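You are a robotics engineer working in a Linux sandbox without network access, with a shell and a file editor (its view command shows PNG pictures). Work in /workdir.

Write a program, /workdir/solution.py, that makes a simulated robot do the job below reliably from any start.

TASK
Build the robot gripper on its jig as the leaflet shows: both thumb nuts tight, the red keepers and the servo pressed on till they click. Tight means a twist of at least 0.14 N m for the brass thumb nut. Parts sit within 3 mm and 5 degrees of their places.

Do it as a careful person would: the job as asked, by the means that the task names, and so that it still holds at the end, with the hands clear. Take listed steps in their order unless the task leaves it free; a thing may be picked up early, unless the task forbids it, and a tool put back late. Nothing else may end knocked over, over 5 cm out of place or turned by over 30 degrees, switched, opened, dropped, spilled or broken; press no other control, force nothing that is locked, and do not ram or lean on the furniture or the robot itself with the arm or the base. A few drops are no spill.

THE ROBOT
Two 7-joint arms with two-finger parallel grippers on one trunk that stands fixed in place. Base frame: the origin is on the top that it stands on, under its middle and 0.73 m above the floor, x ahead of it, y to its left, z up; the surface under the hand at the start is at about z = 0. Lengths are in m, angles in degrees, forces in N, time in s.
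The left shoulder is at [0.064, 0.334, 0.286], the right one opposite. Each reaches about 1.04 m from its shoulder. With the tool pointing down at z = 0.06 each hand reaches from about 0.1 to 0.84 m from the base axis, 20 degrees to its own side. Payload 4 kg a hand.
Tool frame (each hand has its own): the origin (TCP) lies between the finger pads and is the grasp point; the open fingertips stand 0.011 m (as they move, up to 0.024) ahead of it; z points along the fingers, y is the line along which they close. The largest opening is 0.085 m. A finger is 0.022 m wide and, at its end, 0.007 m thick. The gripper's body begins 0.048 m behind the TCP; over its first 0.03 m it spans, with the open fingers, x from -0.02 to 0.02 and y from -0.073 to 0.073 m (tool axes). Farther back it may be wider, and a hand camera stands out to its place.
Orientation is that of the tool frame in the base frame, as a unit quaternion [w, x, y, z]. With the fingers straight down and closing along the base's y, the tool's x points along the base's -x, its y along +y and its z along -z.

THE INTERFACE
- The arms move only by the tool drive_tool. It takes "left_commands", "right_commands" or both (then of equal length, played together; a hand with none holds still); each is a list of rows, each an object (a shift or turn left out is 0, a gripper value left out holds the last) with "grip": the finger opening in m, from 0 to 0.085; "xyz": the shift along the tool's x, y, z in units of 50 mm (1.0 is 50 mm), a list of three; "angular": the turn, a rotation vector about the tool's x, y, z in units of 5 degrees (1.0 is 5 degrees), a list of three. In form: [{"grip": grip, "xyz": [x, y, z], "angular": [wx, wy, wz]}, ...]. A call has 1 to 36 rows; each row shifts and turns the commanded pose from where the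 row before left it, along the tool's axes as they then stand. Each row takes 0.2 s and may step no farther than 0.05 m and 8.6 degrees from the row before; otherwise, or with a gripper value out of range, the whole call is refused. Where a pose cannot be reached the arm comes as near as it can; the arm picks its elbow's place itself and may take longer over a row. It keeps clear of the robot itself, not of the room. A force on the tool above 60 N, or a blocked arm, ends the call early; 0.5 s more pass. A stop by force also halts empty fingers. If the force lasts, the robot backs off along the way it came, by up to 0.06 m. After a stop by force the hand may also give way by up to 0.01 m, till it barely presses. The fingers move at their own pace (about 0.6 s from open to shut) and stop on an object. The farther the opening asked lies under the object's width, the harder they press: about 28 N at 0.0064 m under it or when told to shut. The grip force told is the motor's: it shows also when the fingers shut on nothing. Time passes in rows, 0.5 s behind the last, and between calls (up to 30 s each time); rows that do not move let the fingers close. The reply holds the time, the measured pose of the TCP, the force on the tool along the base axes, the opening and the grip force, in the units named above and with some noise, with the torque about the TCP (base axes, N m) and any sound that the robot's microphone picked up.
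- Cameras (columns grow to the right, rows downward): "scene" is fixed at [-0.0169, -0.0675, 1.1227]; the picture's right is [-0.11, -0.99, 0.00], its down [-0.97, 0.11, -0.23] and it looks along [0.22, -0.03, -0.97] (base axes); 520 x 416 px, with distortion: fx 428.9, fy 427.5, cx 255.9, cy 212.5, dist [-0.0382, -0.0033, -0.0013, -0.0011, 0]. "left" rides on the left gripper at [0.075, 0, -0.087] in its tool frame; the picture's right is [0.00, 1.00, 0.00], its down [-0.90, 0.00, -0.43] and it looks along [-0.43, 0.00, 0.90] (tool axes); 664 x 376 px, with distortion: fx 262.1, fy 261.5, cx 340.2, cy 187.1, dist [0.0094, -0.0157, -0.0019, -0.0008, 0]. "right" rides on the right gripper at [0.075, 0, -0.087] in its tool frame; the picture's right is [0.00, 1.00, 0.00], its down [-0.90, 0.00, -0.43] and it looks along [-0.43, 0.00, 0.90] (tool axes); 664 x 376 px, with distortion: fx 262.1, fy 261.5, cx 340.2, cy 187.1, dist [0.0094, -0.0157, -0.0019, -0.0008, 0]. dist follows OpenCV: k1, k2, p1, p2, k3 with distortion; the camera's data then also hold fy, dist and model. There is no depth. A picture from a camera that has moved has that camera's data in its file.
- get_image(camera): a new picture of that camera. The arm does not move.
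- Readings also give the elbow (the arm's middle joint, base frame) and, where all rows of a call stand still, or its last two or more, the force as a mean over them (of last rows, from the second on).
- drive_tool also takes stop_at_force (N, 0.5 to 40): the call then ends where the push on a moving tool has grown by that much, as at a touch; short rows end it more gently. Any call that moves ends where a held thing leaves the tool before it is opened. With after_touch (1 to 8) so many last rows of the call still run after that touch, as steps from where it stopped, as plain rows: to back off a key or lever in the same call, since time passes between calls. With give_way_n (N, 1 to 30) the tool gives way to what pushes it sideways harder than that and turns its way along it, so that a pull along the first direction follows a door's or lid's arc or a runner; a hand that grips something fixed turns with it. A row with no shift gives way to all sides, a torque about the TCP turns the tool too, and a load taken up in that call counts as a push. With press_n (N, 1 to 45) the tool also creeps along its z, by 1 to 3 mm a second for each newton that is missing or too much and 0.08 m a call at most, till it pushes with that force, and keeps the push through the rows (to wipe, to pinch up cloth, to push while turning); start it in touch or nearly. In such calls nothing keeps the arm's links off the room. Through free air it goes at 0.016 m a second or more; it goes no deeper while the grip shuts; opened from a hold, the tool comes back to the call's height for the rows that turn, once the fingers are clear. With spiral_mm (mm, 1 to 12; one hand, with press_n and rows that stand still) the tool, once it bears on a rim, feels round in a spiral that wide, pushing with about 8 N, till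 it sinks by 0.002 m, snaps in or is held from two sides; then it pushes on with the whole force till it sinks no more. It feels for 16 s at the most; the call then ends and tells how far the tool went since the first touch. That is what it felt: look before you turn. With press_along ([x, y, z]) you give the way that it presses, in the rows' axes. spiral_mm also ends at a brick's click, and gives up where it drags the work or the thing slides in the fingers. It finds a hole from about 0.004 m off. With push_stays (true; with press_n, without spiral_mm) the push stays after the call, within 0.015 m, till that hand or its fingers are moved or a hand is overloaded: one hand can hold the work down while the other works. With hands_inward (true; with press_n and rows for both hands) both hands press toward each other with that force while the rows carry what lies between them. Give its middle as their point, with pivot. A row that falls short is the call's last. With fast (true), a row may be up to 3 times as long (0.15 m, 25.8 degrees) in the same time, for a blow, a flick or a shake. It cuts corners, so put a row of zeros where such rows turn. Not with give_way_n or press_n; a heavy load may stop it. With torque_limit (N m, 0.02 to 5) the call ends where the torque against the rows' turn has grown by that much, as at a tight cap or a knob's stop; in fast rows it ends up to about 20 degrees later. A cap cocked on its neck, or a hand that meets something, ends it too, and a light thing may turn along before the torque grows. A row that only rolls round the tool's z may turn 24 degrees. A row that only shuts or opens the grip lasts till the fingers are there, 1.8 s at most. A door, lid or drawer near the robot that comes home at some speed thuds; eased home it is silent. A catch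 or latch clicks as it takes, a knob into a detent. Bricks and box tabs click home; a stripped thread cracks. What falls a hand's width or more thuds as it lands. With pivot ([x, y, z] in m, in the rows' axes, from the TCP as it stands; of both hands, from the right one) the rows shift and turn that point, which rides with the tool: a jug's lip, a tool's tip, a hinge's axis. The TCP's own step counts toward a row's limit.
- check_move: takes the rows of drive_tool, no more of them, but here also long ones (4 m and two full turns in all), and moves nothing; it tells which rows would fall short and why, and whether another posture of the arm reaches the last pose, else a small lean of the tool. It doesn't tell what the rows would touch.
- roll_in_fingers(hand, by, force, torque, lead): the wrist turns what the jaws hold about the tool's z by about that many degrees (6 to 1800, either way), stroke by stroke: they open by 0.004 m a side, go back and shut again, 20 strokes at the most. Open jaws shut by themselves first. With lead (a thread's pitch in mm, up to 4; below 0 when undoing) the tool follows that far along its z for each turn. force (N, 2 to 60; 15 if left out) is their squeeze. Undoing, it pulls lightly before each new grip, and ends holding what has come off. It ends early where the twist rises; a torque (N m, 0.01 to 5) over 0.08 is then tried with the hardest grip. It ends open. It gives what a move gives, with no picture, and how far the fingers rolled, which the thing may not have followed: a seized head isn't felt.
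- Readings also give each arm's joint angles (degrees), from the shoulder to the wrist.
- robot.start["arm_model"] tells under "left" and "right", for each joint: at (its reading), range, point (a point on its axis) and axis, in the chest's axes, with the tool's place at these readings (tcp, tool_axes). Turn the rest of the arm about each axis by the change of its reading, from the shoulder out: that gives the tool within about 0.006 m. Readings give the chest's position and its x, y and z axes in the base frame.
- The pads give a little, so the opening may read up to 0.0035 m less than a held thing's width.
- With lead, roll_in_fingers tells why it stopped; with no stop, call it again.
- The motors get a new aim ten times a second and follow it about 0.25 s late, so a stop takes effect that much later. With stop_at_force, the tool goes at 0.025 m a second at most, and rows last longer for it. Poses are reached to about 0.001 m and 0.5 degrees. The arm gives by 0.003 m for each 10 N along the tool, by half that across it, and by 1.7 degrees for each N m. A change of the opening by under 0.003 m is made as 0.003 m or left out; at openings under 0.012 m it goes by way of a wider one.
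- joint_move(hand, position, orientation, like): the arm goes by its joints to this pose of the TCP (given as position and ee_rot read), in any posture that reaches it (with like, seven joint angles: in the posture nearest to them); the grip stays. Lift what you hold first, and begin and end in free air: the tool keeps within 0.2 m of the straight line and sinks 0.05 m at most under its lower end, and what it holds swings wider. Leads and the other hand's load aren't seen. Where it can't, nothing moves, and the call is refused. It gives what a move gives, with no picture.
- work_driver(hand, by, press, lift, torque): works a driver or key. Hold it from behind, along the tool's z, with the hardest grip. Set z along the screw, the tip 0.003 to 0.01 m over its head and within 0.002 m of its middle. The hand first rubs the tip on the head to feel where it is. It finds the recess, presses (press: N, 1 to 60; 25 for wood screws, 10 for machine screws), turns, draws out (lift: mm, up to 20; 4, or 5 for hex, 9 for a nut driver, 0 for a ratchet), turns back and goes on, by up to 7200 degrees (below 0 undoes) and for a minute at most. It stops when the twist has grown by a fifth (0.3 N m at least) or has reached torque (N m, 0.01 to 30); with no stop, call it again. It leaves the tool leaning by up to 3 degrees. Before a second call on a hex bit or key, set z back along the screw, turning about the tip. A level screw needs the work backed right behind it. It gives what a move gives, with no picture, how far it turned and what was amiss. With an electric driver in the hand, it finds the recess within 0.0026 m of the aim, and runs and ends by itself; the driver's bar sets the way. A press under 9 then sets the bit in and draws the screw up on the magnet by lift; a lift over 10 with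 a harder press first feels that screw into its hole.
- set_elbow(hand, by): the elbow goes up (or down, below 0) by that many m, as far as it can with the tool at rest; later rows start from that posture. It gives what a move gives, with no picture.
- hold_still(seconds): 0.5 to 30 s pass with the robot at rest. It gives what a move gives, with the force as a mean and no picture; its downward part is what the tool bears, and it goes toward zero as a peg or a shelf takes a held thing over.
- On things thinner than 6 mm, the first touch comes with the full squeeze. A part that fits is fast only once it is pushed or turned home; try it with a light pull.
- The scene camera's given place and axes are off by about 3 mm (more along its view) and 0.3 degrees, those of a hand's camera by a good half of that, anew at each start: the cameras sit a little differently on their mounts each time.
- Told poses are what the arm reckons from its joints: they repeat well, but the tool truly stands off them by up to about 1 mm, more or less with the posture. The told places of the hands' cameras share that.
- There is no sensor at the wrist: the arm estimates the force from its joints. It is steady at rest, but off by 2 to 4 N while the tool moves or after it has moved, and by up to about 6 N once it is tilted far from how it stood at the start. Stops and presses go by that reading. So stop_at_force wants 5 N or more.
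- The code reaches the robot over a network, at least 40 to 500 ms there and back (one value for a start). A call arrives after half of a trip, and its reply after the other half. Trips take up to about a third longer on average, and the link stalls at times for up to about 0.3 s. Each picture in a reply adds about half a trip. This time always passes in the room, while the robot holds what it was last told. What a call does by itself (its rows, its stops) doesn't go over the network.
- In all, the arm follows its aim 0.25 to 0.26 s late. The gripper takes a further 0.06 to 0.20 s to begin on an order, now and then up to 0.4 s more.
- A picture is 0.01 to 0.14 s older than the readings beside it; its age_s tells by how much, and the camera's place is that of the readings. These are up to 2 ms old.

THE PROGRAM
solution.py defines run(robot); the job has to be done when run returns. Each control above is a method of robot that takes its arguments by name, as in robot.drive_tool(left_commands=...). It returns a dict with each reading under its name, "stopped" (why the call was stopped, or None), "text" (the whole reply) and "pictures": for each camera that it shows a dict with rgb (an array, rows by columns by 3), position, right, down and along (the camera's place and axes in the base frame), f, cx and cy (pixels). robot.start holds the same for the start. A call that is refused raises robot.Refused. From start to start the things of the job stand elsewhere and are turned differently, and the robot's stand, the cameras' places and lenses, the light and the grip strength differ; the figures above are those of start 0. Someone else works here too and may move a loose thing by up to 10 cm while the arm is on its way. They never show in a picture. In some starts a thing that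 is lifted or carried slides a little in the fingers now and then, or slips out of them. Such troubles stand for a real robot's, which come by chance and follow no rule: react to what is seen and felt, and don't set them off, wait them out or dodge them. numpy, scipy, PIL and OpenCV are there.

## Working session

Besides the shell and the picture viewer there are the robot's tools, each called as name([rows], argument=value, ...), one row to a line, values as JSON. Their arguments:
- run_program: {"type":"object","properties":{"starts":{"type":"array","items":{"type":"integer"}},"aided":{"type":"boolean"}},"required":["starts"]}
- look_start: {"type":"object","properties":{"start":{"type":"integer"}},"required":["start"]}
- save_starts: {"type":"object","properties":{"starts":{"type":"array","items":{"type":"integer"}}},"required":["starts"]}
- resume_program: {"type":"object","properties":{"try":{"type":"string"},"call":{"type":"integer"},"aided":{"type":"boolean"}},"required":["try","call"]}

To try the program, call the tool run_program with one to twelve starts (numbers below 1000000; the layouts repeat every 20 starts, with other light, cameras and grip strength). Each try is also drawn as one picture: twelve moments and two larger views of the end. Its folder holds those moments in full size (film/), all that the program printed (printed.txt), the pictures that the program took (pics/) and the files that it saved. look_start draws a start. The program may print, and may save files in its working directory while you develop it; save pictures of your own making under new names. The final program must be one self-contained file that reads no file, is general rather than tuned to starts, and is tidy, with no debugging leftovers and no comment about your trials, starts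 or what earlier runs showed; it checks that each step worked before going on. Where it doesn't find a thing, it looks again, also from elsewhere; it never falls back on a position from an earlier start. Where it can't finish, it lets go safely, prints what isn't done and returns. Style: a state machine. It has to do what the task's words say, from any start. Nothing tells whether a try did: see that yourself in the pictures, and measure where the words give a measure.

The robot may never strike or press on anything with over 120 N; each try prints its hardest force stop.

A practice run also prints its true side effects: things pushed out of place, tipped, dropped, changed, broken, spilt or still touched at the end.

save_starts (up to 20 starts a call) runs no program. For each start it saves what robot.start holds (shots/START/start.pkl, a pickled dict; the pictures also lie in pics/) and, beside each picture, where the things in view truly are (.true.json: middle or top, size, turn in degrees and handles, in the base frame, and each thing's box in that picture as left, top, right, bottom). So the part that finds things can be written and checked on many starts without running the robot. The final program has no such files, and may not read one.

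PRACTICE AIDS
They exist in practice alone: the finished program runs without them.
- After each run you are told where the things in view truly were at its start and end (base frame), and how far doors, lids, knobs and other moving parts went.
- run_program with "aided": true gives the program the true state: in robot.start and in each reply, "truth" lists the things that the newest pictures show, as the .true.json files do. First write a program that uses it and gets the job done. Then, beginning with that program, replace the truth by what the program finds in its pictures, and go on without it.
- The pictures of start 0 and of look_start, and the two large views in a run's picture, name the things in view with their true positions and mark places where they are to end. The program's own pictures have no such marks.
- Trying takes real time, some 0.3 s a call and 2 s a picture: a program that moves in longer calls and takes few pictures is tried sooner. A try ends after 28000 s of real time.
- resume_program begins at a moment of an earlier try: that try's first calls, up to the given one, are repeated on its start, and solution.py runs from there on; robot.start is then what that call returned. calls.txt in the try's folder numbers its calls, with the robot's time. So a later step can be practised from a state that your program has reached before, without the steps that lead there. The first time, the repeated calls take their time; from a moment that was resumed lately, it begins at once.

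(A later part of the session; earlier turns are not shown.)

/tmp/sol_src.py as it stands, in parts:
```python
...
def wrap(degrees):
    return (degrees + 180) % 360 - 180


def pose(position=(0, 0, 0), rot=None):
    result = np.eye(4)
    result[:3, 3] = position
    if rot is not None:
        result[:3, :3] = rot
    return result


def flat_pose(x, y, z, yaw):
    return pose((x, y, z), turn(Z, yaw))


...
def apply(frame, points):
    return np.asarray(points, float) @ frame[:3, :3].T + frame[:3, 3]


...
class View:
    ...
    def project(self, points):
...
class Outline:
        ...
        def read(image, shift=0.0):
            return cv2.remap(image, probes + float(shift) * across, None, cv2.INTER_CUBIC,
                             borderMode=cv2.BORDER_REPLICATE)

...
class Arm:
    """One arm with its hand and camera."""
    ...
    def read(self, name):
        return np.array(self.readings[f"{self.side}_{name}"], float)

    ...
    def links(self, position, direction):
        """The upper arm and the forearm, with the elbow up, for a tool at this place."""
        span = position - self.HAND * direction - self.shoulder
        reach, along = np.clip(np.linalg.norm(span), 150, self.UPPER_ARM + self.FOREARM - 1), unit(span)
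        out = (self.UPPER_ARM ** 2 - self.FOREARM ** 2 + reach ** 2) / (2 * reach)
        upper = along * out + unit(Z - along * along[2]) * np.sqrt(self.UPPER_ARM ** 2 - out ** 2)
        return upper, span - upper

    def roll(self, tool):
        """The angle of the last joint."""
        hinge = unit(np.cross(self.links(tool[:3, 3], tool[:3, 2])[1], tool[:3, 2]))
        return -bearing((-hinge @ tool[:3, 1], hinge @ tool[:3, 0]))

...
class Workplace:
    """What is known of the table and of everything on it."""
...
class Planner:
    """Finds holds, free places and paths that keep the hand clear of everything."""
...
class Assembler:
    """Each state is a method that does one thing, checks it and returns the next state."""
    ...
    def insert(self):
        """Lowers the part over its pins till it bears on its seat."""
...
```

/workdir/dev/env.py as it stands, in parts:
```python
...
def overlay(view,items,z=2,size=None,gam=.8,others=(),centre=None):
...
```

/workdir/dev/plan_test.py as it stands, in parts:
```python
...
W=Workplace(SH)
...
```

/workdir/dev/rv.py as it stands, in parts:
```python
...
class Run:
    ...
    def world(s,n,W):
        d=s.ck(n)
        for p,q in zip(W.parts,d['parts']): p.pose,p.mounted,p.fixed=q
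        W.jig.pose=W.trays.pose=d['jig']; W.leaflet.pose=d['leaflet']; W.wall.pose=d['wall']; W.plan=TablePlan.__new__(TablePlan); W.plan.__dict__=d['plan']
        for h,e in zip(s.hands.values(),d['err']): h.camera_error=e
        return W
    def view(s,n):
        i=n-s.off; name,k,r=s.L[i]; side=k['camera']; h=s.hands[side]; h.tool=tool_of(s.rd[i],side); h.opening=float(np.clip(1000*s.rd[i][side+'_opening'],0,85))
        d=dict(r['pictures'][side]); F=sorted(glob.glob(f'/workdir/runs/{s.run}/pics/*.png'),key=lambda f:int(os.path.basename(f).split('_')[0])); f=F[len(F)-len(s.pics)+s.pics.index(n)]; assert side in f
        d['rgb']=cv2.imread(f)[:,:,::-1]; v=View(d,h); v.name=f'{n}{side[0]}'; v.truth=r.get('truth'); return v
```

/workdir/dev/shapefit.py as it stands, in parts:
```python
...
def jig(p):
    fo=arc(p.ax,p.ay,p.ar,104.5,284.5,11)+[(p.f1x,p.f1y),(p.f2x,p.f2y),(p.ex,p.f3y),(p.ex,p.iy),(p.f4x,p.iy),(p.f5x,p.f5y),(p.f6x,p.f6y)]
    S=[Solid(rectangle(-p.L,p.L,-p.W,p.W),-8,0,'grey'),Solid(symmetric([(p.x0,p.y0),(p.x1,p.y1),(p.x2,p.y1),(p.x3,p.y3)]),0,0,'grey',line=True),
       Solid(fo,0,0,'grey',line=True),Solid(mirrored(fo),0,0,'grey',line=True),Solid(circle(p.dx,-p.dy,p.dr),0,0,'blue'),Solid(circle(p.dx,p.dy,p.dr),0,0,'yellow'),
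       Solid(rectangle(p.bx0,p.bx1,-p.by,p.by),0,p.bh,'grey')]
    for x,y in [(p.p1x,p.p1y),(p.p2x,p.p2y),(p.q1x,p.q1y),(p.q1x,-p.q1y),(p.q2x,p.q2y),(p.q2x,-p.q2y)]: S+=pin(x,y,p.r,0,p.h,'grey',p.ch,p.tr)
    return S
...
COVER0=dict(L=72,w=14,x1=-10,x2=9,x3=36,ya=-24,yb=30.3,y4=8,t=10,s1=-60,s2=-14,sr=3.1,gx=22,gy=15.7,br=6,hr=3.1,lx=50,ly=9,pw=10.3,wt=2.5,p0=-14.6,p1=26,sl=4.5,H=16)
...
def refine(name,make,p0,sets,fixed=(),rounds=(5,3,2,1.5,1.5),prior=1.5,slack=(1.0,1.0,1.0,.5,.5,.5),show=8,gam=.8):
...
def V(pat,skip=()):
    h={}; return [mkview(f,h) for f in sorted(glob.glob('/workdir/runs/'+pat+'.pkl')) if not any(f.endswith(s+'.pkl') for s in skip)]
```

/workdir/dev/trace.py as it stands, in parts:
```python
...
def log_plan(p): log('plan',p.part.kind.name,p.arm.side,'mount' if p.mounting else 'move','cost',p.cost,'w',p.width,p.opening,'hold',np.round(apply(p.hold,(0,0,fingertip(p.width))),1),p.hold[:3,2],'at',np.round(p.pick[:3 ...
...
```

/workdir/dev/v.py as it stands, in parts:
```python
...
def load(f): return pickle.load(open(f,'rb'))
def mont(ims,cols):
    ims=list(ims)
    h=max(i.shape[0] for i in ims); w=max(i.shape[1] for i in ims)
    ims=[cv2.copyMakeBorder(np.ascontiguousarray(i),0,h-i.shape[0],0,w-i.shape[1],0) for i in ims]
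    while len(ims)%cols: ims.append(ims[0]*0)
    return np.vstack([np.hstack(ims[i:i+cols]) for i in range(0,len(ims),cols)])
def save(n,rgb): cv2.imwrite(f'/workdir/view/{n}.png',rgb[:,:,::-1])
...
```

View /workdir/view/a.png

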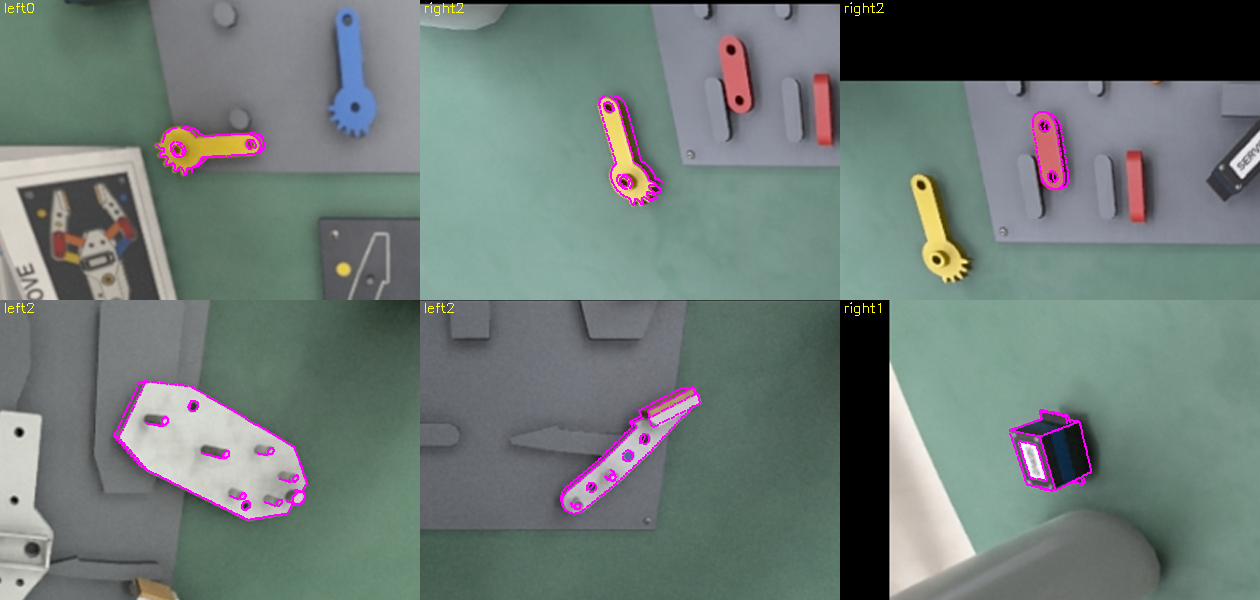

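```bash
cd /workdir/dev; cat > /tmp/a.py <<'EOF'
import sys; sys.path.insert(0,'/workdir/dev'); sys.argv=sys.argv[:1]
exec(open('/workdir/dev/plan_test.py').read())
st=13
start=pickle.load(open(f'/workdir/shots/{st}/start.pkl','rb')); m=Assembler.__new__(Assembler); rd=dict(start)
m.arms=[Arm(NS(start=start),s,rd) for s in('left','right')]; m.place=world(st,W,False); m.planner=Planner(W,m.arms)
for p in W.parts[:6]: p.pose=W.jig.pose@p.seat; p.mounted=True
p=W.parts[6]; print(W.leaflet.pose[:3,3],W.jig.pose[:3,3])
for q in W.parts[7:]: q.pose=None
for f in (m.planner.mounting,m.planner.moving):
    pl=f(p); log_plan(pl) if pl else print(None)
EOF
python3 /tmp/a.py
```

```text
models 0.977534294128418
[523.29 164.42  -0.  ] [319.7  149.96   8.  ]
None
0 0s plan yellow gear arm left move cost 2.03 w 17.80 29.80 hold [21.   0.   0.9] [ 0.  0. -1.] at [466. -47.  29.] roll 134 to [452.  29.  26.] 97
```

```bash
cd /workdir/dev; cat > /tmp/a.py <<'EOF'
import sys; sys.path.insert(0,'/workdir/dev')
from rv import *
S=collections.defaultdict(set)
for run in ['012_start11','010_start11','010_start12','010_start14','010_start8']:
    for name,k,r in Run(run).L:
        for t in (r.get('truth') or []) if isinstance(r,dict) else []:
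            if t['tilt']==0: S[t['name'],tuple(np.round(1000*np.array(t['size'])).astype(int).tolist())].add(tuple(np.round(1000*np.array(t['foot_top_z'])).astype(int).tolist()))
for k,v in sorted(S.items()): print(k,sorted(v)[:9])
R=Run('012_start11'); W=Workplace([np.array([62.4,334.8,286.]),np.array([62.4,-334.8,286.])]); ims=[]
for n,z,c in((329,2,(340,170)),(338,2,(340,150)),(353,4,(340,210)),(402,4,(340,190)),(429,2.5,(340,200)),(438,3,(340,180))):
    R.world(n,W); ims.append(overlay(R.view(n),[],z,(520,420),centre=np.array(c)))
save('a',mont(ims,3))
EOF
python3 /tmp/a.py
```

```text
('aluminium wrist stub', (24, 122, 22)) [(1, 24), (2, 24), (8, 31), (14, 36), (46, 68), (46, 69), (54, 76)]
('black servo', (53, 20, 39)) [(10, 50), (34, 74), (35, 75), (36, 75), (51, 90), (51, 91)]
('blue gear arm', (63, 49, 9)) [(12, 21), (20, 29), (25, 34), (26, 35), (39, 48), (39, 49), (40, 49), (47, 56), (48, 57)]
('blue-dot gripper finger', (26, 106, 29)) [(0, 29), (4, 33), (8, 37), (15, 44), (16, 45), (17, 47), (18, 47), (18, 48), (19, 48)]
('brass thumb nut', (21, 20, 14)) [(0, 14), (4, 18), (8, 22), (22, 36), (25, 39), (38, 52), (40, 54), (43, 57), (44, 58)]
('leaflet', (420, 193, 265)) [(0, 265)]
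('orange link', (60, 12, 9)) [(4, 13), (12, 21), (18, 27), (20, 29), (20, 30), (26, 35), (39, 48), (39, 49), (40, 49)]
('red pin keeper', (15, 44, 9)) [(4, 13), (12, 21), (18, 27), (26, 35), (29, 39), (30, 39), (31, 40), (40, 49), (46, 56)]
('white cover plate', (54, 144, 16)) [(0, 16), (12, 28), (14, 30), (30, 45), (53, 69), (54, 70), (60, 75)]
('white palm plate', (56, 144, 42)) [(0, 42), (8, 50), (12, 54), (14, 56), (14, 57), (17, 59), (17, 60), (18, 60), (18, 61)]
('yellow gear arm', (64, 47, 16)) [(0, 16), (0, 17), (8, 24), (14, 30), (14, 31), (20, 36), (22, 38), (25, 41), (26, 42)]
('yellow-dot gripper finger', (26, 106, 29)) [(0, 29), (8, 37), (14, 43), (17, 46), (17, 47), (18, 47), (18, 48), (19, 49), (25, 54)]
```

View /workdir/view/a.png

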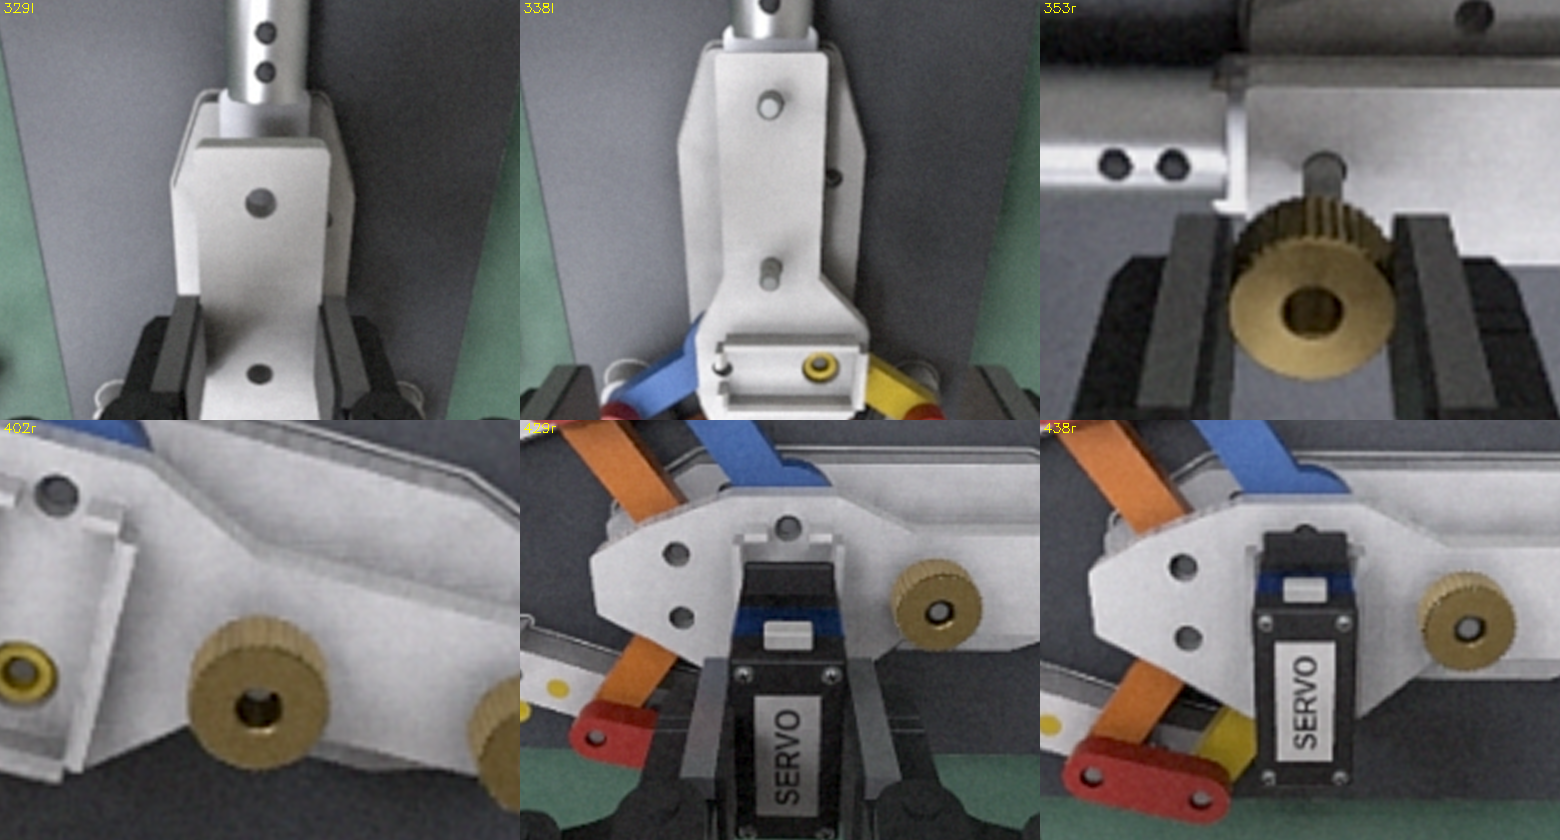

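```bash
cd /workdir/dev; cat sf1.py | cut -c1-260; cat > /tmp/a.py <<'EOF'
import sys; sys.path.insert(0,'/workdir/dev')
from rv import *
from shapefit import *
R=Run('012_start11'); W=Workplace([np.array([62.4,334.8,286.]),np.array([62.4,-334.8,286.])]); ims=[]
R.world(319,W); g=W.parts[10].pose; v1=[R.view(319),R.view(322)]
v2=[R.view(338)]; g2=W.jig.pose@flat_pose(-10,0,21.5,0)
v3=V('008_start7/cover*'); print([v.name for v in v3],[t for t in v3[0].truth if 'cover' in t['name']])
import det; g3=det.world(7,None,False).parts[10].pose
C=dict(COVER0,x2=10,yb=30.5,t=8,H=15.5,sr=3.4,hr=3.4,br=6.3,gy=16,p1=26.5,wt=2.6)
p,sh,items,ims=refine('cover',cover,C,[(v1,g),(v2,g2),(v3,g3)],rounds=(3,2,1.5,1.5),show=6)
ims=[overlay(it[0],[],5,(640,380),centre=it[0].project(apply(it[1],(30,0,8)))) for it in items[:2]+items[3:5]]
ims+=[overlay(it[0],[(sh,it[1])],5,(640,380),centre=it[0].project(apply(it[1],(30,0,8)))) for it in items[:1]+items[3:4]]
save('a',mont(ims,2))
EOF
python3 /tmp/a.py
```

```text
from shapefit import *
ims=[]
t=time.time()
r=refine('jig',jig,JIG0,[(V('008_start7/jig*'),flat_pose(319,0,8,-90))],fixed=('L',),show=4); ims+=r[3]
pickle.dump((r[0],[(i[0].told,i[1],i[0].name) for i in r[2]]),open('/tmp/jig.pkl','wb'))
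ims+=refine('palm',palm,PALM0,[(V('008_start14/palm*'),flat_pose(311,159,12,-4))],fixed=('L',),show=4)[3]
ims+=refine('cover',cover,COVER0,[(V('008_start7/cover*'),flat_pose(362,312,12,82))],fixed=('L',),show=4)[3]
ims+=refine('bfin',finger,FIN0,[(V('008_start5/bfin*'),flat_pose(350.5,195.5,8,-91))],fixed=('px',),show=4)[3]
save('a',mont(ims,4)); print(time.time()-t)
['cover_0_-90', 'cover_0_90', 'cover_40_-150', 'cover_40_-90', 'cover_40_150', 'cover_40_90'] [{'name': 'white cover plate', 'centre': [0.359, 0.313, 0.02], 'size': [0.054, 0.144, 0.016], 'yaw': -8.0, 'tilt': 0, 'foot_top_z': [0.012, 0.028]}]
models 0.6660513877868652
cover set pose [483.13 100.23   1.09] 92.2 2.0
cover set pose [320.57 108.54  29.94] -90.0 1.2
cover set pose [361.78 311.44  13.52] 82.0 0.0
cover edges [0.7  0.63 0.67 0.77 0.73 0.71 0.59 0.74 0.65]
   L=71.94?,w=14.08,x1=-10.22,x2=9.73,x3=35.58,ya=-24.08,yb=30.89,y4=7.89,t=7.95,s1=-59.92?,s2=-14.04,sr=3.41,gx=21.85,gy=16.01,br=6.35,hr=3.47,lx=49.85?,ly=8.99,pw=10.48,wt=2.87,p0=-14.43,p1=26.56,sl=4.86,H=15.46
```

```bash
cd /workdir/dev; cat > elb.py <<'EOF'
from rv import *
from types import SimpleNamespace as NS
start=pickle.load(open('/workdir/shots/0/start.pkl','rb'))
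for run in sys.argv[1:]:
    R=Run(run); o=[]
    for i,(name,k,r) in enumerate(R.L):
        if name in('drive_tool','roll_in_fingers','set_elbow') and isinstance(r,dict):
            s=k.get('hand') or ('left' if 'left_commands' in k else 'right'); a=Arm(NS(start=start),s,r); T=a.tool; e=1000*a.read('elbow'); q=a.read('joint angles')
            n=a.shoulder+a.links(T[:3,3],T[:3,2])[0]; o.append((i,np.linalg.norm(e-n),e[2],abs(wrap(a.sign*q[6]-a.roll(T))),*np.abs(q)))
    o=np.array(o); j=o[:,1].argmax()
    print(run,'elbow dev pct',np.percentile(o[:,1],[50,90,100]).round(),'at',o[j,0],'minz',o[:,2].min().round(),'roll err',np.percentile(o[:,3],[50,90,100]).round(),'max|q|',o[:,4:].max(0).round())
EOF
python3 elb.py 012_start11 010_start11 010_start12 010_start14 010_start8
```

```text
012_start11 elbow dev pct [ 64. 141. 303.] at 78.0 minz 393.0 roll err [18. 30. 45.] max|q| [ 97.  74.  95. 129.  77.  98. 177.]
010_start11 elbow dev pct [ 51.  96. 127.] at 195.0 minz 438.0 roll err [16. 28. 35.] max|q| [ 95.  69.  62. 136.  38.  94. 136.]
010_start12 elbow dev pct [ 82. 191. 218.] at 79.0 minz 446.0 roll err [22. 49. 58.] max|q| [101.  68.  74. 144.  65.  83. 132.]
010_start14 elbow dev pct [124. 287. 371.] at 17.0 minz 380.0 roll err [32. 52. 65.] max|q| [102.  76. 115. 141.  76.  99. 156.]
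010_start8 elbow dev pct [ 52. 142. 356.] at 17.0 minz 488.0 roll err [14. 35. 63.] max|q| [ 94.  62. 112. 136.  62.  96. 142.]
```

```bash
cd /workdir; ls; wc -l src/* dev/*
```

```text
dev
pics
runs
shots
solution.py
src
start0
view
    99 src/a_geometry.py
   196 src/b_shapes.py
    55 src/c0_gripper.py
   141 src/c1_parts.py
    92 src/c2_kinds.py
   262 src/d_vision.py
   185 src/e_search.py
   149 src/f_arm.py
   158 src/g_workplace.py
   226 src/h_planner.py
   280 src/i_machine.py
    44 dev/ba.py
     1 dev/both.sh
     9 dev/build.py
     7 dev/cl.py
    31 dev/det.py
    23 dev/det2.py
    16 dev/det3.py
     6 dev/ed.py
    11 dev/elb.py
    34 dev/env.py
    13 dev/mont.py
    17 dev/plan_test.py
    28 dev/rv.py
     9 dev/sf1.py
    15 dev/sf2.py
    86 dev/shapefit.py
    11 dev/tr.py
    59 dev/trace.py
    31 dev/v.py
    72 dev/xarm.py
    63 dev/xlib.py
  2429 total
```

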